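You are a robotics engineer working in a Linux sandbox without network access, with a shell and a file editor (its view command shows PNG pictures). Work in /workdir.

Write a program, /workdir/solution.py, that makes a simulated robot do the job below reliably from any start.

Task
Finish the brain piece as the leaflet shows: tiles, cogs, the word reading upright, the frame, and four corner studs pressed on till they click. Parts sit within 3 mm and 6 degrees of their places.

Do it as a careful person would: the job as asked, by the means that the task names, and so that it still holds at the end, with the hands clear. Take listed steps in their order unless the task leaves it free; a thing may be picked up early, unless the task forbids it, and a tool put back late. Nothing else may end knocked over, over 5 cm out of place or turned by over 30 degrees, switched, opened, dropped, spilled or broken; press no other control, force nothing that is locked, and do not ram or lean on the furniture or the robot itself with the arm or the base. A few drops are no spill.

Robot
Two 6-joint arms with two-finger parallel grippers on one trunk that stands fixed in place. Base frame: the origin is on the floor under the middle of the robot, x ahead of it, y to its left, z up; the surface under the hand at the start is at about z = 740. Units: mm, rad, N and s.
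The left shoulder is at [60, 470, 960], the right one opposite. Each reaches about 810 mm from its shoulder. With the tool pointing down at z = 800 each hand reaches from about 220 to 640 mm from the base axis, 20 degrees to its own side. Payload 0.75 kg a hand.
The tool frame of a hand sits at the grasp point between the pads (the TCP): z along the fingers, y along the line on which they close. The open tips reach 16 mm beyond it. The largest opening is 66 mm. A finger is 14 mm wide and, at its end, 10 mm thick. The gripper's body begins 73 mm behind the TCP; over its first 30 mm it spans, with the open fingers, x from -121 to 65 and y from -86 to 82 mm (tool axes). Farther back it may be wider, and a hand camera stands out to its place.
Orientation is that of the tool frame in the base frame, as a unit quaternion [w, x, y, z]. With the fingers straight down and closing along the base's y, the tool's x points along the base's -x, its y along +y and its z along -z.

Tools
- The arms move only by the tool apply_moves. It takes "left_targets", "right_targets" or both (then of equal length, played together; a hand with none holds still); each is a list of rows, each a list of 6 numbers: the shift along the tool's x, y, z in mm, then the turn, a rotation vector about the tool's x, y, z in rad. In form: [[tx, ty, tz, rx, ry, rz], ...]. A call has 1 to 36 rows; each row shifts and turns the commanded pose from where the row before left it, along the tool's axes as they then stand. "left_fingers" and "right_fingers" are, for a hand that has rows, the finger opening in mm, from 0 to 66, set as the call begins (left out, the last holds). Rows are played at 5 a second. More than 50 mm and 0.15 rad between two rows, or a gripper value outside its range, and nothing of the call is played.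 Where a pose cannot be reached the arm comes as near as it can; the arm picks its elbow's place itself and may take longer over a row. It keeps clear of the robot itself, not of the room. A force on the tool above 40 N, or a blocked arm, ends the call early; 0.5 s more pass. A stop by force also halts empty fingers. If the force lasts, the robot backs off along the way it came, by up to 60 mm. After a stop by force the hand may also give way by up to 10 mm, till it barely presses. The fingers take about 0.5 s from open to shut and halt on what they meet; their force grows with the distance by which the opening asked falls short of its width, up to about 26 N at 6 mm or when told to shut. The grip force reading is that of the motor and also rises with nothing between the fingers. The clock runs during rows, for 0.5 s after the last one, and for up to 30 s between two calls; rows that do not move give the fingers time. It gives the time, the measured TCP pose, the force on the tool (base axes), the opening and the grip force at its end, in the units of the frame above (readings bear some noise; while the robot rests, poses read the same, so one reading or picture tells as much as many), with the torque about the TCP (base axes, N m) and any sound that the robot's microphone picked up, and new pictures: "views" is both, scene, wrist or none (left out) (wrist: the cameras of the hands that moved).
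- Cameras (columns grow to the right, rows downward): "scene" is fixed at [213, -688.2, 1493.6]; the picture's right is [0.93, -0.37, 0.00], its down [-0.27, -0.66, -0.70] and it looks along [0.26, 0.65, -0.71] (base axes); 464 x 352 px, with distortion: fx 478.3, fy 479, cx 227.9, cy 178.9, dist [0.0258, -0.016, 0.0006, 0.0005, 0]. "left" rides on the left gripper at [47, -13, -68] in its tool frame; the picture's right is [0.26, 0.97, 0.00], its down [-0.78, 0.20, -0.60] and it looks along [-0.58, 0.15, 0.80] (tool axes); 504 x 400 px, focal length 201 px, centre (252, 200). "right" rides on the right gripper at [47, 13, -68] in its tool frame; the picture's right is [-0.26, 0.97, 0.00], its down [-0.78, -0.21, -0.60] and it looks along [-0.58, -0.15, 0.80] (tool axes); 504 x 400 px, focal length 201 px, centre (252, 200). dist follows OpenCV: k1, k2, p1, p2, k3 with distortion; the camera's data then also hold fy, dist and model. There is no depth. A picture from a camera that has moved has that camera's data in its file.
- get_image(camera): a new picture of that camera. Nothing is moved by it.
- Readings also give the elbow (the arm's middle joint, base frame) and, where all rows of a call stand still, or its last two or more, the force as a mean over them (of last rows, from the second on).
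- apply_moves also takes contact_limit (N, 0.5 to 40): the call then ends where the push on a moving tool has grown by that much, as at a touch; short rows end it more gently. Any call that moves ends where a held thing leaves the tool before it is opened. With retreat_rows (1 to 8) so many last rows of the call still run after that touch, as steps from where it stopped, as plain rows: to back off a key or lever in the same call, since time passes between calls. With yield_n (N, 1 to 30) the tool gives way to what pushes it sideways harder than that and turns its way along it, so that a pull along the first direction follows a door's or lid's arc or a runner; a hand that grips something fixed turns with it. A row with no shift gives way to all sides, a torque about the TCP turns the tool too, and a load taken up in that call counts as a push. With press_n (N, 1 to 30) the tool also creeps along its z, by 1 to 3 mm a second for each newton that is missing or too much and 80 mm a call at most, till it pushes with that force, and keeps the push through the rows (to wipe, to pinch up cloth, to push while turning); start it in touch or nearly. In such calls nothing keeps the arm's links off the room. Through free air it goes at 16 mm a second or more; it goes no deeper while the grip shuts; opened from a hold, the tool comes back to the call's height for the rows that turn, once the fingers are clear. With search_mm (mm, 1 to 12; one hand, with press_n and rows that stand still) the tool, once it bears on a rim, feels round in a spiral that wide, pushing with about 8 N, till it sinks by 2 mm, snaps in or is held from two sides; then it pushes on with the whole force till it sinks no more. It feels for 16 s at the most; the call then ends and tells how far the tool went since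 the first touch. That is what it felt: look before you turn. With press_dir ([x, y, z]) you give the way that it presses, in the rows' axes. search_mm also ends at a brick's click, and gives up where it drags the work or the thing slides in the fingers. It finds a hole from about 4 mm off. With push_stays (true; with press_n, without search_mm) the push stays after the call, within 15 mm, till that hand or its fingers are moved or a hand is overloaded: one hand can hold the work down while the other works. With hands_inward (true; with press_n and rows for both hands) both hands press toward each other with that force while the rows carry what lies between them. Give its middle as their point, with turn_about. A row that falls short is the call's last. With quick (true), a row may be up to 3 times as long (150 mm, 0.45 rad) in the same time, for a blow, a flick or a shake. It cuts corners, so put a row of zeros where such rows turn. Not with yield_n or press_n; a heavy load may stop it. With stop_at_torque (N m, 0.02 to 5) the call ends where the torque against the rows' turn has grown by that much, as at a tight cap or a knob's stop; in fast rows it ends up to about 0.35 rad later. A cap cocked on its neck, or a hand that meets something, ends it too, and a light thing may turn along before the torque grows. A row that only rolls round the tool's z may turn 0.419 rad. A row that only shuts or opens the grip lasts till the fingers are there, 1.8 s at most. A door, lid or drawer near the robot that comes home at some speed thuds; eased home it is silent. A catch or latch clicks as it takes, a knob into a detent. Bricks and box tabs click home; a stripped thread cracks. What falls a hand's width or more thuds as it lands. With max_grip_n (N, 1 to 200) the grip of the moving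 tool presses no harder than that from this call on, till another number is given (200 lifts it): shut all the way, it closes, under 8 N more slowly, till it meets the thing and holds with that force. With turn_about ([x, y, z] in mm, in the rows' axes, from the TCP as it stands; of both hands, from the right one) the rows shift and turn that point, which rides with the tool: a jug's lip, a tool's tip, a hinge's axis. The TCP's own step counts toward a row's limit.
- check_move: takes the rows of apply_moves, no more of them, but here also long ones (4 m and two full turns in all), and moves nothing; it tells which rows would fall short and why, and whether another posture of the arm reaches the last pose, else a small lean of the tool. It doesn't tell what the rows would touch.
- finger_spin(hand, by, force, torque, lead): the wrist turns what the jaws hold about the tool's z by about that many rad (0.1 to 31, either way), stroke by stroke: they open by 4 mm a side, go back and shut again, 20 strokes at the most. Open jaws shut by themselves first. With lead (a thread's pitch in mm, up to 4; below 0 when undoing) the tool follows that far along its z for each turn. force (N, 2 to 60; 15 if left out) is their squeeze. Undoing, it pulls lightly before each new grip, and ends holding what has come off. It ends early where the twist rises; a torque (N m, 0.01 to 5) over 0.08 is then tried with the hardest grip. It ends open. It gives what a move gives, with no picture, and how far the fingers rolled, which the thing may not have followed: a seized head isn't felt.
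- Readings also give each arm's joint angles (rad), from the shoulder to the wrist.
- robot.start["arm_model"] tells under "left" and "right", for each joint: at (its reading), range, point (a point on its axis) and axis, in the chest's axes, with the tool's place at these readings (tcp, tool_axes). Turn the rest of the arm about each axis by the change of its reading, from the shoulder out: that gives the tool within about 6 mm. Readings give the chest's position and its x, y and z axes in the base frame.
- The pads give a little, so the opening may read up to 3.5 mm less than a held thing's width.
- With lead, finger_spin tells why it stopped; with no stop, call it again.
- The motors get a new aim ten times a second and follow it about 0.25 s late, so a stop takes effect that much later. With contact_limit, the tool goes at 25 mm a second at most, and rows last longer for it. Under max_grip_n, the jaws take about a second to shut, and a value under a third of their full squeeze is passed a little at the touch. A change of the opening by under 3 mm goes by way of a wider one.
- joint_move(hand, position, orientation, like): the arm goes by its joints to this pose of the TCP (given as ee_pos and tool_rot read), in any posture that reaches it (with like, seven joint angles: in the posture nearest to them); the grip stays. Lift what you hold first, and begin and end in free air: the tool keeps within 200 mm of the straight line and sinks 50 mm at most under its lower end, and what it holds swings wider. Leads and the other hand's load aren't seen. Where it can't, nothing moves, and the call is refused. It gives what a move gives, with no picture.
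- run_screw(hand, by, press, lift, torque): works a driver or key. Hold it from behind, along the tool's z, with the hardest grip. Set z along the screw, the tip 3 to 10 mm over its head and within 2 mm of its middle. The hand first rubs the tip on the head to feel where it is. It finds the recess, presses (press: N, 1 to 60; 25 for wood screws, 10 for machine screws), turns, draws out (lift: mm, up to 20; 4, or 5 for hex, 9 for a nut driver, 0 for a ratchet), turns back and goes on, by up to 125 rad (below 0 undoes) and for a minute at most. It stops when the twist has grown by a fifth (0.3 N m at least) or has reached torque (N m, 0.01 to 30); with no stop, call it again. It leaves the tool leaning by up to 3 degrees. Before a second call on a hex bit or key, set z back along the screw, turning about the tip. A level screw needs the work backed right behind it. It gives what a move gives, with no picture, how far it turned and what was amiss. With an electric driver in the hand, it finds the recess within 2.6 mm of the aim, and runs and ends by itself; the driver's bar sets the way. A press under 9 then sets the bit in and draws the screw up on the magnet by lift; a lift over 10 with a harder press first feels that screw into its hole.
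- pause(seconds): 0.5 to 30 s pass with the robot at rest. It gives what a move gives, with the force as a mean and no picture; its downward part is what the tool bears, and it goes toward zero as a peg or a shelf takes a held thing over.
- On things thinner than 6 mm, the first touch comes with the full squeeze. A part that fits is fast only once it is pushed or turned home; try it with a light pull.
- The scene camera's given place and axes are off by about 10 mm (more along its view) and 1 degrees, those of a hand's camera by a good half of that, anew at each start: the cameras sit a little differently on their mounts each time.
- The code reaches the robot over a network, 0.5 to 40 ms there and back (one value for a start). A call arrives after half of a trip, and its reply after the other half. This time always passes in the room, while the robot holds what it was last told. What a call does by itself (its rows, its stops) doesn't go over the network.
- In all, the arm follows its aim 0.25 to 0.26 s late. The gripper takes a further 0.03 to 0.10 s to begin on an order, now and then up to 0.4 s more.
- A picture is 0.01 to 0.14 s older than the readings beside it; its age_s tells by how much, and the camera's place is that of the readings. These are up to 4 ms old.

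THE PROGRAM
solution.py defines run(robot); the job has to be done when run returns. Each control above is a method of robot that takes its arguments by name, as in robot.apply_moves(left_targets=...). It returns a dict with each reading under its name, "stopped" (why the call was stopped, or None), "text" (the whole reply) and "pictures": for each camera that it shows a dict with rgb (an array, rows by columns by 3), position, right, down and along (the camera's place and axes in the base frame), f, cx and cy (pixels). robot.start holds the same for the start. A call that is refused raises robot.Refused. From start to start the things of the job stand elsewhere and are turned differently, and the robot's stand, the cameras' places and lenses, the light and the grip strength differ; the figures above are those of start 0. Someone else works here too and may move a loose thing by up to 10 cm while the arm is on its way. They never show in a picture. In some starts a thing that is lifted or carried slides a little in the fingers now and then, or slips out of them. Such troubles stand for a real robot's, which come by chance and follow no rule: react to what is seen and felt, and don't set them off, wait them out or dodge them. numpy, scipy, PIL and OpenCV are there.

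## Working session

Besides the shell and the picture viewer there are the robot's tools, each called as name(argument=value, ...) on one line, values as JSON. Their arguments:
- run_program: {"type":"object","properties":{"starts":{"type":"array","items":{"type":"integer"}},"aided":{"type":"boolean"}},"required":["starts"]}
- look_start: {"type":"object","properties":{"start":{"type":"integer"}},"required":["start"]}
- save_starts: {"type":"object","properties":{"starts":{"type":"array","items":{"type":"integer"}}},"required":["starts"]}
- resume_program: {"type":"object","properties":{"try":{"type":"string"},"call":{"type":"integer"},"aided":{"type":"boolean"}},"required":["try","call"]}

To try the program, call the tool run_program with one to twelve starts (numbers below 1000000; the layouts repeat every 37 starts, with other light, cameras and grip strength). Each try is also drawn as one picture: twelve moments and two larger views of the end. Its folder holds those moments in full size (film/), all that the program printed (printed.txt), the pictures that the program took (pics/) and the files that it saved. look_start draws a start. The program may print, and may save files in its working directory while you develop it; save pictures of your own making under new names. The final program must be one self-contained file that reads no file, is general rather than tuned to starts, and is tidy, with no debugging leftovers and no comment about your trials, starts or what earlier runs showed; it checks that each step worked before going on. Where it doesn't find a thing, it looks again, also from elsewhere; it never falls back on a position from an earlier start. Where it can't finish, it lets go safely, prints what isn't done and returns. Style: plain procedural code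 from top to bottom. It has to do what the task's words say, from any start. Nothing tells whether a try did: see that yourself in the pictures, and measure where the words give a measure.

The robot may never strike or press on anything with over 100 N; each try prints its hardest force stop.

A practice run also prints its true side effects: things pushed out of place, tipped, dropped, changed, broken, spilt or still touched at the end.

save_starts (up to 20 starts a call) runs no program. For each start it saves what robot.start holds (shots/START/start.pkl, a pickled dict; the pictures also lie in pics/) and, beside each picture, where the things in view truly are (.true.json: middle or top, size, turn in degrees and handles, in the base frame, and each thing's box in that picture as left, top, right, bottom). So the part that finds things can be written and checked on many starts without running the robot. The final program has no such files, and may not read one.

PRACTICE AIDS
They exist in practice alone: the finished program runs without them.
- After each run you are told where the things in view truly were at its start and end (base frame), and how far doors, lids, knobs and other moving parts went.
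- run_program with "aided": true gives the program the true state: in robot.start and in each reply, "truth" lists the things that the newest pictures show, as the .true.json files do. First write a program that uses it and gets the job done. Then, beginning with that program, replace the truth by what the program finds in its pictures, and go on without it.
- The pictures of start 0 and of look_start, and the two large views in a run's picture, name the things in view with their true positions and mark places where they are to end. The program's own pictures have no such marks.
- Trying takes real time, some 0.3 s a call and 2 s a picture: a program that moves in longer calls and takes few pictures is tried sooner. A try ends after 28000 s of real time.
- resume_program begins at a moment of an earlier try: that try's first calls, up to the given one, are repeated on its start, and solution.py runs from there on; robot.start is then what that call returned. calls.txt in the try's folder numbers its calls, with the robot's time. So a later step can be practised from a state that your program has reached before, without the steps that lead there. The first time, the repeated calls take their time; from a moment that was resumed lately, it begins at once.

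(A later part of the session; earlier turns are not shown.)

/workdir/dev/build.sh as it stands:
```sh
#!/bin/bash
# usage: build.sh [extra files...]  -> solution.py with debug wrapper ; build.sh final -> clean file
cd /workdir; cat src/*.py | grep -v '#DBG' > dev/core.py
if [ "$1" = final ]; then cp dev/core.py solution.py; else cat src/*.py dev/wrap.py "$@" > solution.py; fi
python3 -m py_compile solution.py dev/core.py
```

```bash
cd /workdir; cat src/30_shapes.py src/40_fit.py
```

```text
# ---------------------------------------------------------------- shapes

TABLE_Z, BOARD_Z, PANEL_Z = 740.0, 746.0, 756.0
PAPER_Z, POCKET_Z, SLOT_Z, COLLAR_Z, POST_Z, POST_AT = 4.5, -4.0, -6.0, 5.0, 25.2, 88.0
POCKETS = {"red tile": (40.4, -24.0), "teal tile": (37.3, 42.2)}
AXLES = {"small cog": (-55.0, -4.0), "large cog": (-47.0, -47.0)}
SLOT = (22.0, -58.0)
CORNERS = [(u * POST_AT, v * POST_AT) for u in (-1, 1) for v in (-1, 1)]
ROUND = 24
EDGE_FIELDS = ("point", "along", "face", "other", "tint", "sharp")
# What an edge looks like from its inside: any change, lighter, darker or of a colour.
ANY, LIGHT, DARK, RED, TEAL, GOLD, GRAY = range(7)


def box_corners(low, high):
    return np.array([[x, y, z] for x in (low[0], high[0]) for y in (low[1], high[1]) for z in (low[2], high[2])],
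                    float)


def ring(centre, radius, z, count, start=0.0):
    angles = start + np.arange(count) * 2 * np.pi / count
    return np.c_[centre[0] + radius * np.cos(angles), centre[1] + radius * np.sin(angles), np.full(count, float(z))]


def rectangle(centre, half_u, half_v, z):
    return np.array([[centre[0] + u * half_u, centre[1] + v * half_v, z]
                     for u, v in ((-1, -1), (1, -1), (1, 1), (-1, 1))], float)


def turned(centre, profile, count=24):
    """The corners of a body of revolution with the given (radius, z) rings."""
    return np.vstack([ring(centre, radius, z, count) for radius, z in profile])


def solid(corners):
    """A convex body as the planes that bound it."""
    return np.unique(np.round(ConvexHull(corners).equations, 4), axis=0)


def moved_solid(frame, planes):
    normals = planes[:, :3] @ frame[:3, :3].T
    return np.c_[normals, planes[:, 3] - normals @ frame[:3, 3]]


def edge(start, end, face, other, tint, spacing):
    """Samples of the edge between two faces; the first face lies on its left."""
    length = np.linalg.norm(end - start)
    count = max(1, int(round(length / spacing)) - 1)
    points = start + (np.arange(1, count + 1) / (count + 1))[:, None] * (end - start)
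    sharp = not 0.7 < face @ other < 0.9999
    return [(point, (end - start) / length, face, other, tint, sharp) for point in points]


def outline(corners, tint, spacing=2.0, face=UP):
    """Samples of a flat outline, listed anticlockwise."""
    return [sample for start, end in zip(corners, np.roll(corners, -1, 0))
            for sample in edge(start, end, face, face, tint, spacing)]


def body_edges(corners, tint, spacing=2.0):
    """Samples of all edges of a convex body."""
    hull, samples = ConvexHull(corners), []
    for index, (triangle, neighbours) in enumerate(zip(hull.simplices, hull.neighbors)):
        for apex, neighbour in enumerate(neighbours):
            face, other = hull.equations[index, :3], hull.equations[neighbour, :3]
            if neighbour > index and face @ other < 0.9999:
                start, end = corners[np.delete(triangle, apex)]
                if np.cross(end - start, corners[triangle[apex]] - start) @ face < 0:
                    start, end = end, start
                samples += edge(start, end, face, other, tint, spacing)
    return samples


def shape(samples, bodies):
    out = {name: np.array(column) for name, column in zip(EDGE_FIELDS, zip(*samples))}
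    out["solids"] = [solid(corners) for corners in bodies]
    out["corners"] = np.vstack(bodies)
    return out


def panel_shape():
    plate = box_corners((-100, -100, -8.6), (100, 100, 0))
    paper = box_corners((-39.3, -40.8, 0), (62.85, 64.8, PAPER_Z))
    samples = [sample[:5] + (False,) for sample in body_edges(plate, DARK, 5)]
    samples += outline(rectangle((11.77, 12.0), 51.08, 52.77, PAPER_Z), LIGHT, 3)
    samples += outline(rectangle(SLOT, 30.8, 8.85, 0), DARK, 4)
    bodies = [plate, paper]
    for centre in POCKETS.values():
        samples += outline(rectangle(centre, 9.3, 9.3, PAPER_Z), DARK, 3)
    for centre in AXLES.values():
        samples += outline(ring(centre, 6.9, COLLAR_Z, 18), GOLD)
        bodies.append(turned(centre, [(3, 0), (3, 17)], 8))
    for centre in CORNERS:
        post = turned(centre, [(3.9, 0), (3.9, POST_Z)], 20)
        samples += [sample for sample in body_edges(post, ANY) if sample[0][2] > 2]
        bodies.append(turned(centre, [(3.8, 0), (3.8, POST_Z)], 10))
    return shape(samples, bodies)


def finger_corners(width, side):
    """A finger's tapering end and its root, in the tool frame."""
    end = [[8.55, 0, 16.5], [-1.6, 0, 16], [-27, 6.4, -60], [22, 6.4, -60], [24, 35.5, -60], [-27, 35.5, -60]]
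    root = box_corners((-27, 10, -70), (24, 60, -21))
    return [(np.array(corners) + [0, width / 2, 0]) * [1, side, 1] for corners in (end, root)]


def finger_solids(width):
    return [solid(corners) for side in (-1, 1) for corners in finger_corners(width, side)]


def finger_shape(width):
    """The outline of both fingers as their camera sees it."""
    line = np.array([[14.75, 14.47, -15], [8.55, 0.15, 16.5], [-1.58, -0.1, 15.97], [-20.24, 4.74, -40]])
    samples = []
    for side in (-1, 1):
        corners = ((line + [0, width / 2, 0]) * [1, side, 1])[::side]
        face = unit(np.array([0.6, 0, -0.8]))
        for start, end in zip(corners, corners[1:]):
            samples += edge(start, end, face, face, DARK, np.linalg.norm(end - start) / 12)
    return dict(shape(samples, [box_corners((0, 0, 0), (1, 1, 1))]), solids=[])


# ---------------------------------------------------------------- fitting shapes to pictures

def make_view(job, hand, picture):
    """A picture with the joint readings that belong to it."""
    arm = job[hand]
    axes = Rotation.from_matrix(np.array([picture[name] for name in ("right", "down", "along")]).T).as_matrix()
    tool = pose(axes @ MOUNT[hand][:3, :3].T, forward(hand, arm["joints"])[:3, 3])
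    arm["joints"] = backward(hand, tool)
    return {"hand": hand, "joints": arm["joints"], "width": arm["width"], "raw": picture["rgb"],
            "rgb": picture["rgb"].astype(np.float32) * arm["balance"],
            "f": picture["f"], "centre": np.array([picture["cx"], picture["cy"]]) - 0.5}


def view_tool(job, view):
    return true_tool(view["hand"], view["joints"], job[view["hand"]]["errors"])


def view_camera(job, view):
    return view_tool(job, view) @ camera_mount(view["hand"], job[view["hand"]]["errors"])


def project(view, points):
    return view["f"] * points[..., :2] / np.maximum(points[..., 2:], 1e-3) + view["centre"]


def in_picture(view, points, margin=3):
    pixels, size = project(view, points), np.array(view["rgb"].shape[1::-1])
    return (points[..., 2] > 10) & np.all((pixels > margin) & (pixels < size - 1 - margin), axis=-1)


def hidden(eye, points, solids, margin=0.0):
    """Which points lie behind any of the solids, each grown by the margin."""
    out = np.zeros(len(points), bool)
    for planes in solids:
        at_eye = planes[:, :3] @ eye + planes[:, 3] - margin
        at_point = points @ planes[:, :3].T + planes[:, 3] - margin
        crossing = at_eye / (at_eye - at_point + 1e-12)
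        enters = np.where((at_eye > 0) & (at_point <= 0), crossing, 0).max(1)
        leaves = np.where((at_eye <= 0) & (at_point > 0), crossing, 1).min(1)
        out |= (enters < leaves) & ~((at_eye > 0) & (at_point > 0)).any(1)
    return out


def ramp(value, low, high):
    return np.clip((value - low) / (high - low), 0, 1)


def likeness(rgb, tint):
    """How well colours match a tint, from 0 to 1."""
    red, green, blue = np.moveaxis(rgb + 6, -1, 0)
    if tint == RED:
        return ramp(1 - np.maximum(green, blue) / red, 0.30, 0.45)
    if tint == TEAL:
        return ramp(1 - red / np.minimum(green, blue), 0.10, 0.28)
    if tint == GOLD:
        return ramp(1 - blue / green, 0.38, 0.55) * ramp(green / red, 0.52, 0.66)
    return ramp(blue / red, 0.68, 0.85)


def visible_edges(view, model, frame, blocks, margin):
    """The samples of a shape that a camera sees; frame and blocks are given in the camera's frame."""
    eye = inverse(frame)[:3, 3]
    toward = eye - model["point"]
    front, behind = ((toward * model[name]).sum(1) > 0 for name in ("face", "other"))
    crease = front & behind & (model["face"] != model["other"]).any(1)
    index = np.flatnonzero((front != behind) | (front & behind & model["sharp"]))
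    index = index[in_picture(view, carry(frame, model["point"][index]))]
    index = index[~hidden(eye, model["point"][index], model["solids"], -0.2)]
    points = carry(frame, model["point"][index])
    keep = ~hidden(np.zeros(3), points, blocks, margin)
    index, points = index[keep], points[keep]
    along = np.where(front[index, None], 1, -1) * model["along"][index] @ frame[:3, :3].T
    pixels = project(view, points)
    tangent = unit(project(view, points + 0.05 * along) - pixels)
    return {"index": index, "point": points, "pixel": pixels, "tangent": tangent,
            "normal": np.c_[-tangent[:, 1], tangent[:, 0]],
            "tint": np.where(crease[index], ANY, model["tint"][index])}


def edge_strength(view, edges, reach):
    """The evidence for each edge sample at half-pixel steps along its outward normal."""
    steps = np.arange(-reach - 2, reach + 2.01, 0.5)
    colours = 0
    for aside in (-0.8, 0.8):
        at = (edges["pixel"] + aside * edges["tangent"])[:, None] + steps[:, None] * edges["normal"][:, None]
        colours = colours + 0.5 * cv2.remap(view["rgb"], at.astype(np.float32), None, cv2.INTER_CUBIC,
                                            borderMode=cv2.BORDER_REPLICATE)
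    change = colours[:, 5:-3] - colours[:, 3:-5]
    slope = np.linalg.norm(change, axis=2) / np.sqrt(3)
    inner, outer = np.maximum(colours[:, 1:-7], 0), np.maximum(colours[:, 7:-1], 0)
    belief = np.ones_like(slope)
    for tint in np.unique(edges["tint"]):
        rows = edges["tint"] == tint
        if tint in (LIGHT, DARK):
            belief[rows] = change[rows].sum(2) * (1 if tint == DARK else -1) > 0
        elif tint != ANY:
            belief[rows] = 0.04 + np.maximum(likeness(inner[rows], tint) - likeness(outer[rows], tint), 0)
    return steps[4:-4], slope, belief * slope / (slope + 4 + 0.06 * np.maximum(colours[:, 4:-4].mean(2), 0))


def find_edges(view, edges, reach):
    """For each sample, how far along its normal the edge lies, and how sure that is."""
    steps, slope, belief = edge_strength(view, edges, reach)
    peak = np.zeros(slope.shape, bool)
    peak[:, 1:-1] = (slope[:, 1:-1] >= slope[:, :-2]) & (slope[:, 1:-1] > slope[:, 2:])
    score = peak * belief
    best = np.clip(np.argmax(score * np.exp(-0.8 * (steps / reach) ** 2), 1), 1, len(steps) - 2)
    rows = np.arange(len(best))
    low, top, high = slope[rows, best - 1], slope[rows, best], slope[rows, best + 1]
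    offset = steps[best] + 0.25 * np.clip((low - high) / (low - 2 * top + high - 1e-6), -1, 1)
    return offset, score[rows, best] * (top > 2.5)


def overall_match(matches, along):
    """The samples' mean match, lowered where the edges of one direction are missing."""
    weights = (along @ ring((0, 0), 1, 0, 12)[:, :2].T) ** 2
    weakest = ((matches @ weights + 3 * matches.mean()) / (weights.sum(0) + 3)).min()
    return float(min(matches.mean(), weakest + 0.15))


def fit_shape(model, frame, sights, expected, stiffness, reaches):
    """Moves a shape till its edges lie on those of the pictures.

    Each sight is a view, its camera's pose, the solids in the way and their margin. The stiffness
    (an inverse covariance, in the shape's axes) holds the shape to its expected pose.
    """
    result = {"pose": frame, "information": np.zeros((6, 6)), "match": 0.0, "count": 0}
    for reach in reaches:
        found = []
        for view, camera, blocks, margin in sights:
            edges = visible_edges(view, model, inverse(camera) @ frame, blocks, margin)
            if len(edges["index"]):
                offset, sure = find_edges(view, edges, reach)
                found.append((view, inverse(camera), edges["index"], edges["normal"],
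                              edges["pixel"] + offset[:, None] * edges["normal"], sure))
        if not found:
            return dict(result, match=0.0, count=0)
        sure = np.concatenate([item[5] for item in found])
        for _ in range(3):
            slopes, misses = [], []
            for view, to_camera, index, normal, target, _ in found:
                in_camera, local = to_camera @ frame, model["point"][index]
                points = carry(in_camera, local)
                misses.append(((target - project(view, points)) * normal).sum(1))
                pull = np.c_[normal, -(normal * points[:, :2]).sum(1) / points[:, 2]] * view["f"] / points[:, 2:]
                pull = pull @ in_camera[:3, :3]
                slopes.append(np.c_[pull, np.cross(local, pull)])
            slopes, misses = np.vstack(slopes), np.concatenate(misses)
            weight = sure / (1 + (misses / (0.22 * reach)) ** 2) / (0.2 * reach) ** 2
            weight *= min(1, 80 / len(sure))
            information = slopes.T @ (weight[:, None] * slopes)
            pulled = slopes.T @ (weight * misses) + stiffness @ untwist(inverse(frame) @ expected)
            frame = frame @ twist(np.linalg.solve(information + stiffness, pulled))
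        along = model["along"][np.concatenate([item[2] for item in found])] @ frame[:2, :3].T
        result = {"pose": frame, "information": information, "count": len(sure),
                  "match": overall_match(np.minimum(sure / 0.4, 1) * np.exp(-0.5 * (misses / 0.7) ** 2), along)}
    return result


def held_to(spread):
    return np.diag(1 / np.array(spread, float) ** 2)


def sight_of(job, view, others=(), margin=1.0):
    """A view as fit_shape takes it, with the fingers and other (pose, shape) things in the way."""
    camera = view_camera(job, view)
    to_camera = inverse(camera_mount(view["hand"], job[view["hand"]]["errors"]))
    blocks = [moved_solid(to_camera, planes) for planes in finger_solids(view["width"])]
    for frame, model in others:
        blocks += [moved_solid(inverse(camera) @ frame, planes) for planes in model["solids"]]
    return view, camera, blocks, margin


def edge_votes(model, frame, shifts, sight, gradients):
    """How well a shape's outline lies on a picture's edges after each of many shifts."""
    view, camera, blocks, margin = sight
    edges = visible_edges(view, model, inverse(camera) @ frame, blocks, margin)
    if not len(edges["index"]):
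        return np.zeros(len(shifts)), 0
    at = project(view, edges["point"] + (shifts @ camera[:3, :3])[:, None]).astype(np.float32)
    across = sum(cv2.remap(gradient, at, None, cv2.INTER_LINEAR) * edges["normal"][:, axis, None]
                 for axis, gradient in enumerate(gradients))
    slope = np.linalg.norm(across, axis=2)
    return (slope / (slope + 12)).sum(1), len(edges["index"])


def locate(model, frames, shifts, sights, stiffness, tries=3):
    """The best fit of a shape, begun from the likeliest of many turns and shifts."""
    smooth = [cv2.GaussianBlur(sight[0]["rgb"], (0, 0), 1.0) for sight in sights]
    gradients = [[cv2.Sobel(picture, -1, *axis, scale=1 / 8) for axis in ((1, 0), (0, 1))] for picture in smooth]
    starts = []
    for frame in frames:
        votes, counts = zip(*(edge_votes(model, frame, shifts, *pair) for pair in zip(sights, gradients)))
        votes = sum(votes) / (sum(counts) + 5)
        starts.append((votes.max(), shift(*shifts[np.argmax(votes)]) @ frame))
    fits = [fit_shape(model, frame, sights, frame, stiffness, (4, 3, 3, 2, 2))
            for _, frame in sorted(starts, key=lambda start: -start[0])[:tries]]
    return max(fits, key=lambda fit: fit["match"])


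def shift_grid(reach, step, heights=(0,)):
    steps = np.arange(-reach, reach + 0.01, step)
    return np.array([(x, y, z) for x in steps for y in steps for z in heights], float)


def mark_match(kind, frame, sights):
    """How well a part's mark shows where this pose puts it, or None if no view faces it."""
    scores = []
    for view, camera, blocks, margin in sights:
        in_camera = inverse(camera) @ frame
        points = carry(in_camera, kind["mark"]["point"])
        shown = in_picture(view, points) & ~hidden(np.zeros(3), points, blocks, margin)
        if -unit(points.mean(0)) @ in_camera[:3, :3] @ kind["mark"]["face"] > 0.22 and shown.mean() > 0.7:
            at = project(view, points[None, shown]).astype(np.float32)
            shades = cv2.remap(view["rgb"], at, None, cv2.INTER_LINEAR)[0].mean(1)
            shades, wanted = (values - values.mean() for values in (shades / shades.mean(), kind["mark"]["shade"][shown]))
            scores.append(shades @ unit(wanted) / np.sqrt(shades @ shades + 0.01 * len(shades)))
    return max(scores, default=None)
```

```bash
cd /workdir; cat src/50_calib.py src/55_survey.py src/60_detect.py
```

```text
# ---------------------------------------------------------------- maps of the table

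MAP_LOW, MAP_HIGH = np.array([160.0, -680.0]), np.array([880.0, 680.0])


def map_grid(cell):
    return np.meshgrid(*(np.arange(low, high, cell) for low, high in zip(MAP_LOW, MAP_HIGH)), indexing="ij", sparse=True)


def table_map(job, view, z, cell, others=(), slant=2.1):
    """A view laid flat on the plane at height z (rows along x, columns along y), and where it holds."""
    _, camera, blocks, _ = sight_of(job, view, others)
    rows, columns = view["rgb"].shape[:2]
    grid = np.dstack(np.meshgrid(np.arange(0, columns, 4), np.arange(0, rows, 4))) + 1.5
    rays = unit(np.dstack([(grid - view["centre"]) / view["f"], np.ones(grid.shape[:2])]).reshape(-1, 3))
    sinking = -rays @ camera[2, :3]
    ends = rays * (camera[2, 3] - z) / np.maximum(sinking, 0.1)[:, None]
    free = (sinking > 1 / slant) & ~hidden(np.zeros(3), ends, blocks, 2.5)
    free = cv2.resize(np.uint8(free.reshape(grid.shape[:2])), (columns, rows), interpolation=cv2.INTER_NEAREST)
    lens = np.array([[view["f"], 0, view["centre"][0]], [0, view["f"], view["centre"][1]], [0, 0, 1]])
    warp = lens @ (inverse(camera) @ [[0, cell, MAP_LOW[0]], [cell, 0, MAP_LOW[1]], [0, 0, z], [0, 0, 1]])[:3]
    x, y = map_grid(cell)
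    flat, valid = (cv2.warpPerspective(picture, warp, (y.size, x.size), flags=cv2.WARP_INVERSE_MAP | way)
                   for picture, way in ((view["rgb"], cv2.INTER_LINEAR), (free, cv2.INTER_NEAREST)))
    return flat, (valid > 0) & (np.hypot(x - camera[0, 3], y - camera[1, 3]) < slant * (camera[2, 3] - z))


def match_pattern(flat, valid, cell, pattern, size, yaws):
    """Where a pattern (a function of u and v, 0 where it tells nothing) best fits a map."""
    best = (-1.0, None)
    valid = valid.astype(np.float32)
    flat = flat.astype(np.float32) * valid
    x, y = np.meshgrid(*[np.arange(-size, size + 1) * cell] * 2, indexing="ij")
    for yaw in yaws:
        wanted = pattern(x * np.cos(yaw) + y * np.sin(yaw), y * np.cos(yaw) - x * np.sin(yaw)).astype(np.float32)
        used = (wanted != 0).astype(np.float32)
        count, sum_a, sum_aa, sum_b, sum_bb, sum_ab = (
            cv2.filter2D(a, -1, b, borderType=cv2.BORDER_CONSTANT) for a, b in (
                (valid, used), (flat, used), (flat * flat, used), (valid, wanted), (valid, wanted ** 2),
                (flat, wanted)))
        count = np.maximum(count, 1)
        spread = np.maximum(sum_aa - sum_a ** 2 / count, 0.02 * count) * np.maximum(sum_bb - sum_b ** 2 / count, 1)
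        score = (sum_ab - sum_a * sum_b / count) / np.sqrt(spread) * np.sqrt(count / used.sum())
        at = np.unravel_index(np.argmax(score), score.shape)
        if score[at] > best[0]:
            best = (float(score[at]), (*(MAP_LOW + np.array(at) * cell), yaw))
    return best


def panel_pattern(u, v):
    out = np.where(np.maximum(abs(u), abs(v)) < 100, 0.3, np.where(np.maximum(abs(u), abs(v)) < 112, 1.1, 0))
    out[(abs(u - 11.8) < 51) & (abs(v - 12) < 53)] = 1.7
    for centre in POCKETS.values():
        out[np.maximum(abs(u - centre[0]), abs(v - centre[1])) < 10] = 0.2
    for centre in AXLES.values():
        out[np.hypot(u - centre[0], v - centre[1]) < 7] = 1.2
    return out


def spot_panel(job, view, yaws):
    """A score and the panel's rough pose in one view."""
    flat, valid = table_map(job, view, PANEL_Z + 2, 4.0)
    score, (x, y, yaw) = match_pattern(np.log(flat.mean(2) + 25), valid, 4.0, panel_pattern, 40, yaws)
    return score, level(x, y, PANEL_Z, yaw)


# ---------------------------------------------------------------- calibration

def measure_fingers(job, hand, views):
    """Finds how the camera sits on the hand from the open fingers, which are dark in every view."""
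    brightest = np.sort([view["raw"].mean(2) for view in views], axis=0)[-2].astype(np.float32)
    limit = cv2.threshold(brightest.astype(np.uint8), 0, 255, cv2.THRESH_OTSU)[0]
    outline_only = cv2.GaussianBlur(np.float32(200) * (brightest > 0.8 * limit), (0, 0), 1)
    to_camera = frame_shift_matrix(inverse(MOUNT[hand]))
    stiffness, fit = to_camera.T @ held_to(ARM_SPREAD[6:12]) @ to_camera, {"pose": np.eye(4)}
    for gray, reaches in ((outline_only, (40, 40, 30, 20, 12, 8, 5)), (brightest, (3, 2, 2))):
        sight = (dict(views[0], rgb=np.dstack([gray] * 3)), MOUNT[hand], [], 0)
        fit = fit_shape(finger_shape(66.0), fit["pose"], [sight], np.eye(4), stiffness, reaches)
    if fit["match"] > 0.6:
        job[hand]["mount"] = inverse(fit["pose"]) @ MOUNT[hand]
        job[hand]["errors"][6:12] = untwist(inverse(MOUNT[hand]) @ job[hand]["mount"])
    return fit["match"] > 0.6


def calibration_misses(job, hand, errors, panel):
    """How badly an arm's errors and the panel's pose explain all that its camera has measured."""
    arm, mount = job[hand], camera_mount(hand, errors)
    misses = [untwist(mount @ inverse(arm["mount"])) / [0.4, 0.15, 0.4, 0.3 * DEG, 0.3 * DEG, 0.2 * DEG]]
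    for joints, seen, root in arm["keys"]:
        misses.append(root @ untwist(mount @ seen @ inverse(panel) @ true_tool(hand, joints, errors)))
    return np.array(misses)


def calibrate(job, rounds=2):
    """Fits the errors of both arms and the panel's place to all key views."""
    size = len(ARM_SPREAD)
    scale = np.r_[ARM_SPREAD, ARM_SPREAD, 100, 100, 1]
    state = np.r_[job["left"]["errors"], job["right"]["errors"], job["panel"][:2, 3], yaw_of(job["panel"])]
    for _ in range(rounds):
        normal = np.diag(np.r_[np.ones(2 * size), 0.01, 0.01, 0.01])
        pull = np.r_[-state[:-3] / scale[:-3], 0, 0, 0]
        for number, hand in enumerate(HANDS):
            if "mount" not in job[hand]:
                continue
            columns = np.r_[number * size:(number + 1) * size, 2 * size:2 * size + 3]
            tries = [state[columns] + nudge for nudge in np.vstack([0 * columns, np.diag(scale[columns] * 1e-4)])]
            misses = np.array([calibration_misses(job, hand, own[:-3], level(own[-3], own[-2], PANEL_Z, own[-1]))
                               for own in tries])
            weight = np.repeat(1 / np.sqrt(1 + (misses[0] ** 2).sum(1) / 20), 6)
            slopes = (misses[1:] - misses[0]).reshape(len(columns), -1) / 1e-4
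            normal[np.ix_(columns, columns)] += (slopes * weight) @ slopes.T
            pull[columns] -= slopes @ (weight * misses[0].ravel())
        state = state + np.linalg.solve(normal, pull) * scale
    job["left"]["errors"], job["right"]["errors"] = state[:size], state[size:-3]
    job["panel"] = level(state[-3], state[-2], PANEL_Z, state[-1])


def track_panel(job, view, start, spread, reaches, others=()):
    """The panel's pose as one view shows it; spread tells how far off the tool may be."""
    to_tool = frame_shift_matrix(inverse(view_tool(job, view)) @ start)
    stiffness = to_tool.T @ held_to([spread] * 3 + [spread * 0.2 * DEG] * 3) @ to_tool
    return fit_shape(job["panel shape"], start, [sight_of(job, view, others)], start, stiffness, reaches)


def add_key(job, view, fit):
    """Keeps a view of the panel for the calibration."""
    hand = view["hand"]
    seen = inverse(view_tool(job, view)) @ fit["pose"]
    to_panel = frame_shift_matrix(inverse(seen))
    information = to_panel.T @ fit["information"] @ to_panel + held_to([30] * 3 + [0.2] * 3)
    spread = np.linalg.inv(information) + np.diag(np.array([0.2] * 3 + [0.06 * DEG] * 3) ** 2)
    in_camera = inverse(view_camera(job, view)) @ fit["pose"]
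    job[hand]["keys"].append((view["joints"], in_camera, np.linalg.cholesky(np.linalg.inv(spread)).T))


# ---------------------------------------------------------------- the first look round

# Poses of the left hand as x, y, z, heading and lean (degrees); the right hand mirrors them.
REST = (310, 400, 980, 0, 0)
SURVEY = [(310, 330, 950, 10, -8), (330, 170, 950, -35, -5), (400, 30, 940, -75, 8), (400, 70, 900, -5, 5),
          (470, 60, 950, -5, 22), (520, 230, 960, -25, 14), (480, 400, 950, 25, 8)]


def mirrored(hand, x, y, z, heading, lean):
    return pose(tool_rot(heading * SIDE[hand] * DEG, lean * DEG), (x, y * SIDE[hand], z))


def start_job(robot):
    job = {"robot": robot, "panel shape": panel_shape(), "kinds": part_kinds(),
           "placed": [], "loose": [], "mistaken": [], "clicked": False, "surveys": 0, "setbacks": 0,
           "chance": np.random.default_rng(0)}
    for hand in HANDS:
        job[hand] = {"errors": np.zeros(len(ARM_SPREAD)), "aim": read_pose(robot.start, hand), "drag": 2.7,
                     "band": DEAD_BAND.copy(), "balance": np.ones(3, np.float32), "keys": []}
    take_readings(job, robot.start)
    return job


def learn_arm(job, hand, views):
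    """Calibrates an arm on those of its views that show the panel; False if too few do."""
    for view in views:
        if "panel" not in job:
            score, start = spot_panel(job, view, np.arange(0, 360, 7.5) * DEG)
        elif len(job[hand]["keys"]) < 3:
            score, start = spot_panel(job, view, yaw_of(job["panel"]) + np.arange(-9, 10, 3) * DEG)
        else:
            score, start = 1.0, job["panel"]
        fit = track_panel(job, view, start, 15, (10, 8, 6, 4, 3, 2, 2))
        if score > 0.45 and fit["match"] > 0.7 and fit["count"] > 150:
            job.setdefault("panel", start)
            add_key(job, view, fit)
            calibrate(job)
    return len(job[hand]["keys"]) >= 2


def survey(job, hand):
    """Views of one half of the table; each new survey takes them from somewhat different places."""
    other = np.array([0, 0, 0, 0, 0]) if job["surveys"] == 0 else np.array([-12, 0, -8, 0, 2]) + np.array(
        [15, 25, 8, 14, 0]) * np.cos(job["surveys"] * np.array([1.1, 2.3, 0.7, 2.9, 0]))
    views = [move(job, hand, [mirrored(hand, *(station + other))], rest=3, opening=66, look=True) for station in SURVEY]
    move(job, hand, [mirrored(hand, *REST)])
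    return views
# ---------------------------------------------------------------- finding things

MAP_CELL = 2.0
LEAST_CONTRAST = 0.22


def in_frame(frame, x, y):
    """Places on the map in a level frame's own axes."""
    x, y = x - frame[0, 3], y - frame[1, 3]
    return x * frame[0, 0] + y * frame[1, 0], x * frame[0, 1] + y * frame[1, 1]


def balance_colours(job, hand, views):
    """Scales a camera's colours so that the board round the panel is gray."""
    u, v = in_frame(job["panel"], *map_grid(4.0))
    around = (np.maximum(abs(u), abs(v)) > 115) & (np.hypot(u, v) < 190)
    colours = np.vstack([flat[valid & around] for flat, valid in (table_map(job, view, BOARD_Z, 4.0) for view in views)])
    blueness = colours[:, 2] / (colours[:, 0] + 1)
    job[hand]["balance"] *= 130 / np.median(colours[blueness > np.median(blueness)], axis=0)
    for view in views:
        view["rgb"] = view["raw"] * job[hand]["balance"]


def evidence_maps(job, views, z, others=()):
    """For each tint, how strongly the views show it at each place."""
    x, y = map_grid(MAP_CELL)
    maps = {tint: np.zeros((x.size, y.size), np.float32) for tint in (RED, TEAL, GOLD, GRAY, LIGHT, DARK)}
    weights = np.zeros((x.size, y.size), np.float32)
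    for view in views:
        flat, valid = table_map(job, view, z, MAP_CELL, others)
        if not valid.any():
            continue
        eye = view_camera(job, view)[:3, 3]
        weight = (100 * (eye[2] - z) / ((x - eye[0]) ** 2 + (y - eye[1]) ** 2 + (eye[2] - z) ** 2))[valid] ** 4
        colours = flat[valid]
        shade = np.clip(colours.mean(1), 1, 255)
        usual = np.full(valid.shape, np.median(shade), np.uint8)
        usual[valid] = shade
        shown = {tint: likeness(colours, tint) for tint in (RED, TEAL, GOLD, GRAY)}
        shown[LIGHT] = ramp(shade / np.maximum(cv2.medianBlur(usual, 41)[valid], 80), 1.03, 1.35) * shown[GRAY]
        shown[DARK] = 1 - ramp(colours.min(1), 60, 190)
        for tint in maps:
            maps[tint][valid] += weight * shown[tint]
        weights[valid] += weight
    return {tint: maps[tint] / (weights + 1e-12) for tint in maps}


def scan(evidence, depth, reach, yaws, inside, outside, coarse=1):
    """The best contrast between the inside of a figure and its surround at each place, and its yaw.

    depth(u, v) tells how far a point lies inside the figure; inside and outside are ranges of it.
    """
    count = int(reach / MAP_CELL / coarse)
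    x, y = np.meshgrid(*[np.arange(-count, count + 1) * MAP_CELL * coarse] * 2, indexing="ij")
    small = cv2.resize(evidence, None, fx=1 / coarse, fy=1 / coarse, interpolation=cv2.INTER_AREA)
    best, best_yaw = np.full(small.shape, -1, np.float32), np.zeros(small.shape, np.float32)
    for yaw in yaws:
        deep = depth(*in_frame(level(0, 0, 0, yaw), x, y))
        inner, outer = ((deep >= low) & (deep < high) for low, high in (inside, outside))
        score = cv2.filter2D(small, -1, np.float32(inner / inner.sum() - outer / outer.sum()),
                             borderType=cv2.BORDER_CONSTANT)
        best_yaw[score > best] = yaw
        best = np.maximum(best, score)
    return (cv2.resize(best, evidence.shape[::-1], interpolation=cv2.INTER_CUBIC),
            cv2.resize(best_yaw, evidence.shape[::-1], interpolation=cv2.INTER_NEAREST))


def box_depth(half_u, half_v):
    return lambda u, v: np.minimum(half_u - abs(u), half_v - abs(v))


def peak(score, yaws, z):
    at = np.unravel_index(np.argmax(score), score.shape)
    return float(score[at]), level(*(MAP_LOW + np.array(at) * MAP_CELL), z, float(yaws[at]))


def find_furniture(job, views):
    """Finds the board and the leaflet's stand; False if either isn't seen."""
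    maps = evidence_maps(job, views, TABLE_Z + 3)
    score, yaws = scan(maps[GRAY], box_depth(160, 390), 440, np.arange(-12, 12.1, 0.5) * DEG, (0, 12), (-12, 0))
    board_score, board = peak(score, yaws, TABLE_Z)
    score, yaws = scan(1 - maps[DARK], lambda u, v: np.where(u < 30, np.minimum(u, 210 - abs(v)), 99), 240,
                       np.arange(-20, 20.1, 1) * DEG, (0, 20), (-12, 0))
    u, v = in_frame(board, *map_grid(MAP_CELL))
    leaflet_score, leaflet = peak(score * (u > 140) * (abs(v) < 300), yaws, TABLE_Z)
    stand = [[x, y, z] for y in (-212.0, 212.0) for x, z in ((-5, 0), (-5, 6), (128, 268), (200, 268), (200, 0))]
    job["board"] = board, shape([], [box_corners((-160, -390, -5), (160, 390, BOARD_Z - TABLE_Z))])
    job["leaflet"] = leaflet, shape([], [np.array(stand)])
    return board_score > 0.3 and leaflet_score > 0.15


def board_depth(job, x, y):
    return box_depth(160, 390)(*in_frame(job["board"][0], x, y))


def table_depth(job, x, y):
    u, v = in_frame(job["board"][0], x, y)
    return box_depth(300, 515)(u - 88, v)


def ground_at(job, x, y):
    on_panel = box_depth(100, 100)(*in_frame(job["panel"], x, y)) > 0
    return np.where(on_panel, PANEL_Z, np.where(board_depth(job, x, y) > 0, BOARD_Z, TABLE_Z))


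def built(job):
    """The panel and what is already on it, each as a pose and a shape."""
    return [(job["panel"], job["panel shape"])] + [(thing["pose"], thing["kind"]) for thing in job["placed"]]


def shift_panel(job, frame):
    """Notes that the panel has slid to this pose, with all that is on it."""
    frame = level(*frame[:2, 3], PANEL_Z, yaw_of(frame))
    for thing in job["placed"]:
        thing["pose"] = frame @ inverse(job["panel"]) @ thing["pose"]
    job["panel"] = frame


def middle_of(thing):
    return carry(thing["pose"], UP * thing["kind"]["size"][2] / 2)


def footprint(kind, frame):
    """How far each place on the map lies inside a part's outline."""
    u, v = in_frame(frame, *map_grid(MAP_CELL))
    half = kind["size"] / 2
    return box_depth(*half[:2])(u, v) if half[0] > half[1] else half[0] - np.hypot(u, v)


def detect(job, views):
    """Lists the loose parts that the views show: as many of each kind as are still needed, more after mistakes."""
    x, y = map_grid(MAP_CELL)
    u, v = in_frame(job["leaflet"][0], x, y)
    free = (table_depth(job, x, y) > -5) & ~((u > -8) & (abs(v) < 214))
    maps = {tint: evidence * free for tint, evidence in evidence_maps(job, views, BOARD_Z + 7, [job["leaflet"]]).items()}
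    u, v = in_frame(job["panel"], x, y)
    for centre in CORNERS + list(AXLES.values()):
        maps[GOLD] *= np.hypot(u - centre[0], v - centre[1]) > 12
    maps[LIGHT] *= box_depth(58, 59)(u - 12, v - 12) < 0
    for thing in job["placed"]:
        maps[thing["kind"]["colour"]] *= footprint(thing["kind"], thing["pose"]) < -20
    job["loose"] = []
    for kind in sorted(job["kinds"].values(), key=lambda kind: -kind["size"][0]):
        half, evidence = kind["size"] / 2, maps[kind["colour"]]
        if half[0] > half[1]:
            depth, turns = box_depth(*half[:2]), np.arange(0, 180, 3 if half[0] > 50 else 10) * DEG
        else:
            depth, turns = (lambda u, v: half[0] - np.hypot(u, v)), [0.0]
        needed = sum(name == kind["name"] for name, _ in STEPS) - sum(thing["kind"] is kind for thing in job["placed"])
        for _ in range(needed and needed + min(job["mistaken"].count(kind["name"]) // 2, 3)):
            score, yaws = scan(evidence, depth, half[0] + 14, turns, (1, 99), (-11, -4), 2 if half[0] > 50 else 1)
            best, frame = peak(score, yaws, 0)
            if best > LEAST_CONTRAST:
                evidence *= footprint(kind, frame) < -8
                frame[2, 3] = ground_at(job, *frame[:2, 3])
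                job["loose"].append({"kind": kind, "pose": frame, "score": best})
```

```bash
cd /workdir; cat src/65_recognise.py src/70_plan.py
```

```text
# ---------------------------------------------------------------- telling how a part lies

LEAST_MATCH = 0.45
CUBE_TURNS = np.round(Rotation.create_group("O").as_matrix())


def about_middle(kind, rot):
    """The pose, in a part's frame, that turns it about its middle."""
    middle = UP * kind["size"][2] / 2
    return pose(rot, middle - rot @ middle)


def likely_poses(job, thing, tilts):
    """Poses in which a part may lie about where it was spotted, tilted by each of the rotation vectors."""
    kind, middle, yaw = thing["kind"], middle_of(thing), yaw_of(thing["pose"])
    if kind["name"] == "stud":
        rots = [np.eye(3), rot_x(np.pi)] + [rot_z(turn * DEG) @ rot_x(np.pi / 2) for turn in range(0, 360, 30)]
    elif "bar" in kind["name"]:
        rots = [rot_z(yaw + turn * DEG) @ rot_x(roll * DEG) for turn in (-3, 0, 3) for roll in (0, 90, 180, 270)]
    elif kind["name"] == "word":
        rots = [rot_z(yaw + turn * DEG) for turn in range(-15, 16, 5)]
    else:
        rots = [rot_z(turn * DEG) for turn in (range(0, 90, 10) if "tile" in kind["name"] else range(0, 40, 7))]
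    frames = []
    for rot, tilt in product(rots, tilts):
        rot = cv2.Rodrigues(tilt)[0] @ rot
        frame = pose(rot, middle - rot @ UP * kind["size"][2] / 2)
        corners = carry(frame, kind["corners"])
        frames.append(shift(0, 0, (ground_at(job, *corners[:, :2].T) - corners[:, 2]).max()) @ frame)
    return frames


def marked_side(kind, frame, sights):
    """Of the poses in which a block's outline looks the same, that which best fits the mark seen or not seen."""
    best = (-np.inf, frame)
    for rot in CUBE_TURNS:
        if abs(abs(rot) @ kind["size"] - kind["size"]).max() < 2:
            other = frame @ about_middle(kind, rot)
            score = mark_match(kind, other, sights)
            if score is None:
                score = 0.25 if other[2, 2] < -0.5 else 0.3
            best = max(best, (score, other), key=lambda pair: pair[0])
    return best[1]


def slope_under(job, thing):
    """The axis about which a step in the ground may tilt a part; zero on flat ground."""
    corners = carry(thing["pose"], thing["kind"]["corners"])[:, :2]
    away = corners - corners.mean(0)
    ground = ground_at(job, *(corners + 4 * unit(away)).T)
    uphill = np.linalg.lstsq(away, ground - ground.mean(), rcond=None)[0]
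    return unit(np.array([uphill[1], -uphill[0], 0])) * (np.ptp(ground) > 0)


def recognise(job, thing, views):
    """Measures a spotted part's pose in close views; False if they don't show it."""
    kind, sights = thing["kind"], [sight_of(job, view, built(job)) for view in views]
    stiffness, most = held_to([4, 4, 3] + [4 * DEG] * 3), min(25 * DEG, 8 / kind["size"][0] + 2 * DEG)
    fit = locate(kind, likely_poses(job, thing, [np.zeros(3)]), shift_grid(12, 1.5), sights, stiffness, 6)
    thing["pose"] = fit["pose"] if fit["match"] > LEAST_MATCH else thing["pose"]
    axis = slope_under(job, thing)
    if axis.any() or fit["match"] < LEAST_MATCH + 0.1:
        tilts = np.outer([0.35, 0.7, 1], axis * most) if axis.any() else ring((0, 0), most * 0.8, 0, 6)
        other = locate(kind, likely_poses(job, thing, tilts), shift_grid(10, 2, (-3, 0, 3)), sights, stiffness, 6)
        fit = other if other["match"] > fit["match"] + (0.01 if axis.any() else 0.08) else fit
    thing["pose"], thing["match"] = fit["pose"], fit["match"]
    if kind["mark"]:
        thing["pose"] = marked_side(kind, fit["pose"], sights)
    if kind["turns"] == ROUND and abs(fit["pose"][2, 2]) < 0.5:
        thing["pose"] = fit["pose"] @ level(0, 0, 0, np.arctan2(fit["pose"][2, 1], fit["pose"][2, 0]))
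    uneven, rest = slope_under(job, thing).any(), resting_frame(thing)
    resting = thing["pose"] @ rest
    if tilt_of(resting) < 8 * DEG and not uneven and thing["pose"][2, 2] > -0.5:
        thing["pose"] = level(*resting[:3, 3], yaw_of(resting)) @ inverse(rest)
    thing["askew"] = kind["name"] == "stud" and (uneven or tilt_of(resting) > 8 * DEG) and not thing.get("laid")
    return fit["match"] > LEAST_MATCH


# ---------------------------------------------------------------- planning

PLANNED_REACH = 596.0
LEANS = np.arange(-30, 51, 5) * DEG
# Cuts through a finger: z, x from and to, and y from and to beyond the tip.
FINGER_CUTS = [(16.5, -2, 9, 0, 4), (10, -4, 10.5, 0, 7), (2, -6.5, 11.5, 1, 10), (-8, -10, 13.5, 2, 13),
               (-21, -14, 16, 3, 18), (-35, -19, 20, 4, 45), (-55, -26, 24, 6, 55)]
BODY_POINTS = ([(x, y, -73) for x in (-35, 35) for y in (-86, -43, 0, 43, 86)]
               + [(x, y, z) for y in (-28, 0, 28) for x, z in ((68, -73), (47, -64), (-80, -73), (-121, -73), (-121, -135))]
               + [(x, y, -200) for x in (-45, 45) for y in (-45, 45)])
TIP = np.array([3.5, 0, 16.2])


def obstacles(job, skip=None):
    loose = [(thing["pose"], thing["kind"]) for thing in job["loose"] if thing is not skip]
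    return [job["board"], job["leaflet"]] + built(job) + loose


def varied(job, costs):
    """Costs with some chance in them once a step has gone wrong, so that the next try differs."""
    return costs + min(job["setbacks"], 4) * 0.6 * job["chance"].random(costs.shape)


def height_maps(job, skip=None):
    """The height of everything on a millimetre grid: with a slight margin, with a wide one, and its lows."""
    x, y = map_grid(1.0)
    top = np.full((x.size, y.size), TABLE_Z, np.float32)
    for frame, model in obstacles(job, skip):
        corners = carry(frame, model["corners"])[:, :2] - MAP_LOW
        rows, columns = (slice(max(int(low), 0), max(int(high) + 2, 0)) for low, high in zip(corners.min(0), corners.max(0)))
        for planes in model["solids"]:
            nx, ny, nz, offset = moved_solid(frame, planes).T[..., None, None]
            nz = np.where(abs(nz) < 1e-6, 1e-6, nz)
            z = -(nx * x[rows] + ny * y[:, columns] + offset) / nz
            upper, lower = np.where(nz > 0, z, np.inf).min(0), np.where(nz < 0, z, -np.inf).max(0)
            top[rows, columns] = np.maximum(top[rows, columns], np.where(upper > lower, upper, 0))
    near, wide = (cv2.getStructuringElement(cv2.MORPH_ELLIPSE, (size, size)) for size in (5, 17))
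    return {"near": cv2.dilate(top, near), "wide": cv2.dilate(top, wide),
            "low": cv2.erode(np.where(table_depth(job, x, y) > 0, top, np.float32(0)), wide)}


def look_up(heights, points):
    cells = np.clip(np.round(points[..., :2] - MAP_LOW).astype(int), 0, np.array(heights.shape) - 1)
    return heights[cells[..., 0], cells[..., 1]]


def hand_points(widths, gap):
    """Points on the hand, for each width of a grip that opens by the gap on each side."""
    fingers = np.array([(x, side * y, z, side) for z, x0, x1, y0, y1 in FINGER_CUTS for side in (-1, 1)
                        for x in (x0, (x0 + x1) / 2, x1) for y in (y0, (y0 + y1 + gap) / 2, y1 + gap)])
    points = np.vstack([fingers, np.c_[BODY_POINTS, np.zeros(len(BODY_POINTS))]])
    return points[:, :3] + np.multiply.outer(np.asarray(widths) / 2, np.outer(points[:, 3], [0, 1, 0]))


def carry_all(frames, points):
    return points @ frames[..., :3, :3].swapaxes(-1, -2) + frames[..., None, :3, 3]


def within_limits(hand, tools, reach):
    joints = backward(hand, tools) / DEG
    return ((wrist_reach(hand, tools) < reach) & (joints[..., 1] < 64) & (joints[..., 2] < 65) & (abs(joints[..., 3]) < 75)
            & (joints[..., 4] > 18) & (joints[..., 4] < 118) & (abs(joints[..., 5]) < 165))


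def tool_costs(world, hand, tools, widths, gap):
    """How awkward each tool pose is; endless where the arm can't take it or the hand would touch something."""
    costs = np.full(tools.shape[:-2], np.inf)
    able = within_limits(hand, tools, PLANNED_REACH)
    tools = tools[able]
    points = carry_all(tools, hand_points(np.broadcast_to(widths, able.shape)[able], gap))
    touching, crowded = (points[..., 2] - look_up(world[name], points) < 0.3 for name in ("near", "wide"))
    joints = backward(hand, tools)
    cost = (((1 + tools[:, 2, 2]) * 12) + (tools[:, 2, 1] / 0.12) ** 2 + (joints[:, 5] / 2.5) ** 2 + (joints[:, 3] / 0.9) ** 2
            + (np.maximum(wrist_reach(hand, tools) - 560, 0) / 28) ** 2 + 0.25 * crowded.sum(1))
    costs[able] = np.where(touching.any(1), np.inf, cost)
    return costs


def resting_frame(thing):
    """The frame at a part's middle, within the part, whose axes are its own and whose z points up the most."""
    rot = max(Rotation.create_group("O").as_matrix(), key=lambda rot: (thing["pose"][:3, :3] @ rot)[2, 2] + 1e-3 * rot.trace())
    return pose(np.round(rot), UP * thing["kind"]["size"][2] / 2)


def grasp_table(kind, rest, rough=False):
    """The ways to hold a part that rests like this: tool poses in the part's frame, like ones along the first axis.

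    Rough ways meet the part askew; they only serve to fetch it from where no square grip reaches.
    """
    upright, on_end, is_round = rest[2, 2] > 0.5, abs(rest[2, 2]) > 0.5, kind["turns"] == ROUND
    extent, rows = abs(rest[:3, :3]).T @ kind["size"], []
    turns, count = kind["turns"] if upright else 1, ROUND if is_round and on_end else 4
    offsets = {200: np.arange(-20, 66, 16 if rough else 8), 60: (-14, 0, 14)}.get(kind["size"][0], (0,))
    skews = np.array([0] if count == ROUND or not rough else [-30, -15, 0, 15, 30]) * DEG
    rolls = np.array([-18, -9, 0, 9, 18] if rough else [0]) * DEG
    for heading in np.arange(count // turns) * 2 * np.pi / count:
        ahead, closing = rot_z(heading).T[:2]
        width = kind["size"][0] if count == ROUND else abs(closing) @ extent
        if width > 61 or (is_round and abs(rest[2, :3] @ closing) > 0.5):
            continue
        for lean, offset, higher, skew, roll in product(LEANS, offsets if width < 50 else (0,), (0, 3), skews, rolls):
            if upright:
                contact = UP * (kind["grip"] + 5.5 * abs(np.sin(lean)) + higher - extent[2] / 2)
            else:
                contact = UP * (higher / 2 - 1) - rest[2, :3] * 2.5 * is_round
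            rot = rot_z(heading + skew) @ rot_x(roll) @ tool_rot(0, lean)
            wide = width / np.cos(skew) + 24 * abs(np.tan(skew)) + 10 * abs(np.sin(roll))
            cost = (0.6 * higher + 3 * (width > 50) + (skew / 0.2) ** 2
                    + (((offset - 44) / 30) ** 2 if extent[0] > 100 else abs(offset) / 10))
            if wide < 62 and (BODY_POINTS @ rot[2]).min() - TIP @ rot[2] + contact[2] > extent[2] / 2 + 4:
                rows.append((rest @ pose(rot, contact - offset * ahead - rot @ TIP), wide, cost, lean, heading))
    table = dict(zip(("tools", "width", "cost", "lean", "heading"), map(np.array, zip(*rows))))
    return dict(table, tools=np.array([level(0, 0, 0, turn * 2 * np.pi / turns) @ table["tools"] for turn in range(turns)]))


def grasp_costs(world, hand, frame, table, gap, wanted=True):
    """For each way to hold a part at this pose, its cost and which of the like ones is best."""
    costs = np.full(table["tools"].shape[:2], np.inf)
    wanted = np.broadcast_to(wanted, costs.shape[1])
    if wanted.any():
        costs[:, wanted] = tool_costs(world, hand, frame @ table["tools"][:, wanted], table["width"][wanted], gap)
    return costs.min(0), costs.argmin(0)


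def free_spots(world, kind):
    """Level poses on bare, flat ground with room for a part and the fingers round it."""
    half = kind["size"][:2] / 2 + [4, 12] if kind["size"][0] > 100 else np.full(2, kind["size"][0] / 2 + 14)
    patch = np.array([(u, v, 0) for u, v in product(*(np.linspace(-reach, reach, int(reach / 6) + 2) for reach in half))])
    places = np.array(list(product(np.arange(230, 620, 12.0), np.arange(-408, 409, 24.0), [0])))
    found = []
    for yaw in np.arange(0, 360, 30) * DEG:
        spots = np.tile(level(0, 0, 0, yaw), (len(places), 1, 1))
        spots[:, :3, 3] = places
        spots[:, 2, 3] = look_up(world["near"], carry_all(spots, patch)).max(1)
        lows = look_up(world["low"], carry_all(spots, patch * [*np.maximum(1 - 16 / half, 0), 0])).min(1)
        found.append(spots[(spots[:, 2, 3] < BOARD_Z + 0.5) & (spots[:, 2, 3] - lows < 0.5)])
    return np.vstack(found)


def plan_entry(hand, table, choice, like, put, final):
    return {"hand": hand, "grasp": table["tools"][like, choice], "width": table["width"][choice], "put": put,
            "final": final}


def plan_transfer(job, world, thing, goal, table, picks):
    """Straight to the goal if one hand can do that, else to a spot from which one can; None if there is no way."""
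    kind = thing["kind"]
    ends = {hand: grasp_costs(world, hand, shift(0, 0, 1.5) @ goal, table, 2.5) for hand in HANDS}
    places = {hand: ends[hand][0] + table["cost"] for hand in HANDS}
    hand = min(HANDS, key=lambda hand: (picks[hand][0] + places[hand]).min())
    choice = np.argmin(picks[hand][0] + places[hand])
    if np.isfinite(picks[hand][0][choice] + places[hand][choice]) and not thing.get("askew"):
        put = goal @ table["tools"][ends[hand][1][choice], choice]
        return plan_entry(hand, table, choice, picks[hand][1][choice], put, True)
    if not any(np.isfinite(picks[hand][0]).any() for hand in HANDS):
        return None
    spots = free_spots(world, kind)
    spots = spots[np.arctan2(spots[:, 1, 0], spots[:, 0, 0]) % (2 * np.pi) < 2 * np.pi / kind["turns"] - 0.01]
    giver, taker = (min(HANDS, key=lambda hand: costs[hand].min()) for costs in ({h: picks[h][0] for h in HANDS}, places))
    far = np.maximum(*(np.linalg.norm(spots[:, :2, 3] - shoulder(hand)[:2], axis=1) for hand in (giver, taker)))
    near = np.linalg.norm(spots[:, :2, 3] - thing["pose"][:2, 3], axis=1)
    best, found = (np.inf, None), 0
    for spot in spots[np.argsort(np.maximum(far, 480) + 0.1 * near)][:500]:
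        onward = min((grasp_costs(world, hand, spot, table, 5, np.isfinite(places[hand]))[0] + places[hand]).min() for hand in HANDS)
        for hand in HANDS if np.isfinite(onward) else ():
            puts, likes = grasp_costs(world, hand, spot, table, 5, np.isfinite(picks[hand][0]))
            costs = onward + puts + picks[hand][0] + table["cost"]
            choice = np.argmin(costs)
            found += np.isfinite(costs[choice])
            if costs[choice] < best[0]:
                put = spot @ table["tools"][likes[choice], choice]
                best = costs[choice], plan_entry(hand, table, choice, picks[hand][1][choice], put, False)
        if found > 25:
            break
    return best[1]


def plan_set_down(world, thing, rest, table, picks, turns):
    """Brings a part to a handy spot, tipping it toward upright by one of the given turns on the way."""
    kind, best = thing["kind"], (np.inf, None)
    spots = free_spots(world, kind)
    wanted_tilt = 0 if rest[2, 2] > -0.5 else np.pi / 2
    for hand, turn in product(HANDS, np.array(turns) * DEG):
        away = np.linalg.norm(spots[:, :2, 3] - shoulder(hand)[:2], axis=1)
        awkward = ((away - 420) / 70) ** 2 + np.linalg.norm(spots[:, :2, 3] - thing["pose"][:2, 3], axis=1) / 200
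        costs = picks[hand][0] + table["cost"] + 12 * (1 - np.cos(table["lean"] + turn)) + 3 * (abs(turn) < 65 * DEG)
        tipped = np.array([pose(rot_y(-turn) @ rot_z(-heading)) @ inverse(rest) for heading in table["heading"]])
        useful = (abs(np.arccos(np.clip(tipped[:, 2, 2], -1, 1)) - wanted_tilt) < 35 * DEG) | (turn == 0)
        costs[~useful | (table["lean"] + turn < LEANS[0] - 0.01) | (table["lean"] + turn > LEANS[-1] + 0.01)] = np.inf
        for choice in [choice for choice in np.argsort(costs)[:6] if np.isfinite(costs[choice])]:
            targets = spots @ shift(0, 0, -carry(tipped[choice], kind["corners"])[:, 2].min()) @ tipped[choice]
            tools = targets @ table["tools"][0, choice]
            order = np.argsort(awkward + 1e3 * ~within_limits(hand, tools, PLANNED_REACH))[:400]
            total = costs[choice] + awkward[order] + tool_costs(world, hand, tools[order], table["width"][choice], 5)
            if len(total) and total.min() < best[0]:
                best = total.min(), plan_entry(hand, table, choice, picks[hand][1][choice],
                                               tools[order[np.argmin(total)]], False)
    return best[1]


def plan_move(job, thing, goal):
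    """The next pick and put that brings a part toward its goal, or None."""
    world, rest = height_maps(job, thing), resting_frame(thing)
    for gap, rough in ((5, False), (2.5, False), (4, True)):
        table = grasp_table(thing["kind"], rest, rough)
        table["cost"] = varied(job, table["cost"])
        picks = {hand: grasp_costs(world, hand, thing["pose"], table, gap) for hand in HANDS}
        if rough:
            plan = None
        elif rest[2, 2] > 0.5:
            plan = plan_transfer(job, world, thing, goal, table, picks)
        else:
            plan = plan_set_down(world, thing, rest, table, picks, (-70, -60, 60, 70))
        if not plan and gap < 5:
            plan = plan_set_down(world, thing, rest, table, picks, (0,))
        if plan:
            return dict(plan, gap=gap, rough=rough)
    return None
```

```bash
cd /workdir; dev/build.sh; cat dev/sn.py; cat dev/res.py
```

```text
"""sn.py run call_from call_to [tags] [half] [scale] [cols]"""
import sys,pickle; sys.path.insert(0,'/workdir/dev'); from show import *
K=part_kinds(); K['panel']=panel_shape()
def snaps(run):
    with open(f'/workdir/runs/{run}/snaps.pkl','rb') as f:
        while True:
            try: s=pickle.load(f)
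            except Exception: return
            s['view']['rgb']=s['view']['raw']*s['balance']; s['job']={h:{'errors':s['errors'][h]} for h in HANDS}; s['job'].update({'panel':s['panel'],'panel shape':K['panel']})
            s['items']=[(p,K[n]) for p,n in s['items']]; s['others']=[(p,K[n]) for p,n in s['others']]
            yield s
if __name__=='__main__':
    a=sys.argv; tags=a[4].split(',') if len(a)>4 and a[4]!='all' else None; half=int(a[5]) if len(a)>5 else 70; scale=float(a[6]) if len(a)>6 else 2; cols=int(a[7]) if len(a)>7 else 5
    ims=[];lab=[]
    for run in a[1].split(','):
      for s in snaps(run):
        if int(a[2])<=s['call']<=int(a[3]) and (not tags or s['tag'] in tags):
            f,m=s['items'][0]; c=carry(f,[0,0,8]) if 'name' in m else carry(view_tool(s['job'],s['view']),[5,0,25])
            ims.append(overlay(s['job'],s['view'],s['items'],c if half else None,half,scale,s['others'])); lab.append(f"{s['call']} {s['tag']}")
    mont(ims[:40],cols,'/workdir/dev/a.png',1,lab); print(len(ims))
"""judge a pasted truth? no: prints goal positions for a layout"""
import sys,pickle; sys.path.insert(0,'dev'); from core import *
T=pickle.load(open('dev/truth0.pkl','rb')); K=part_kinds()
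for S in sys.argv[1:]:
    p=[t for t in T[int(S)%37] if 'panel' in t['name']][0]; P=level(*p['centre'][:2],756,p['yaw']*DEG)
    print(S,p['centre'],p['yaw'],[(n,carry(P@g,[0,0,K[n]['size'][2]/2]).round(1).tolist()) for n,g in STEPS])
```

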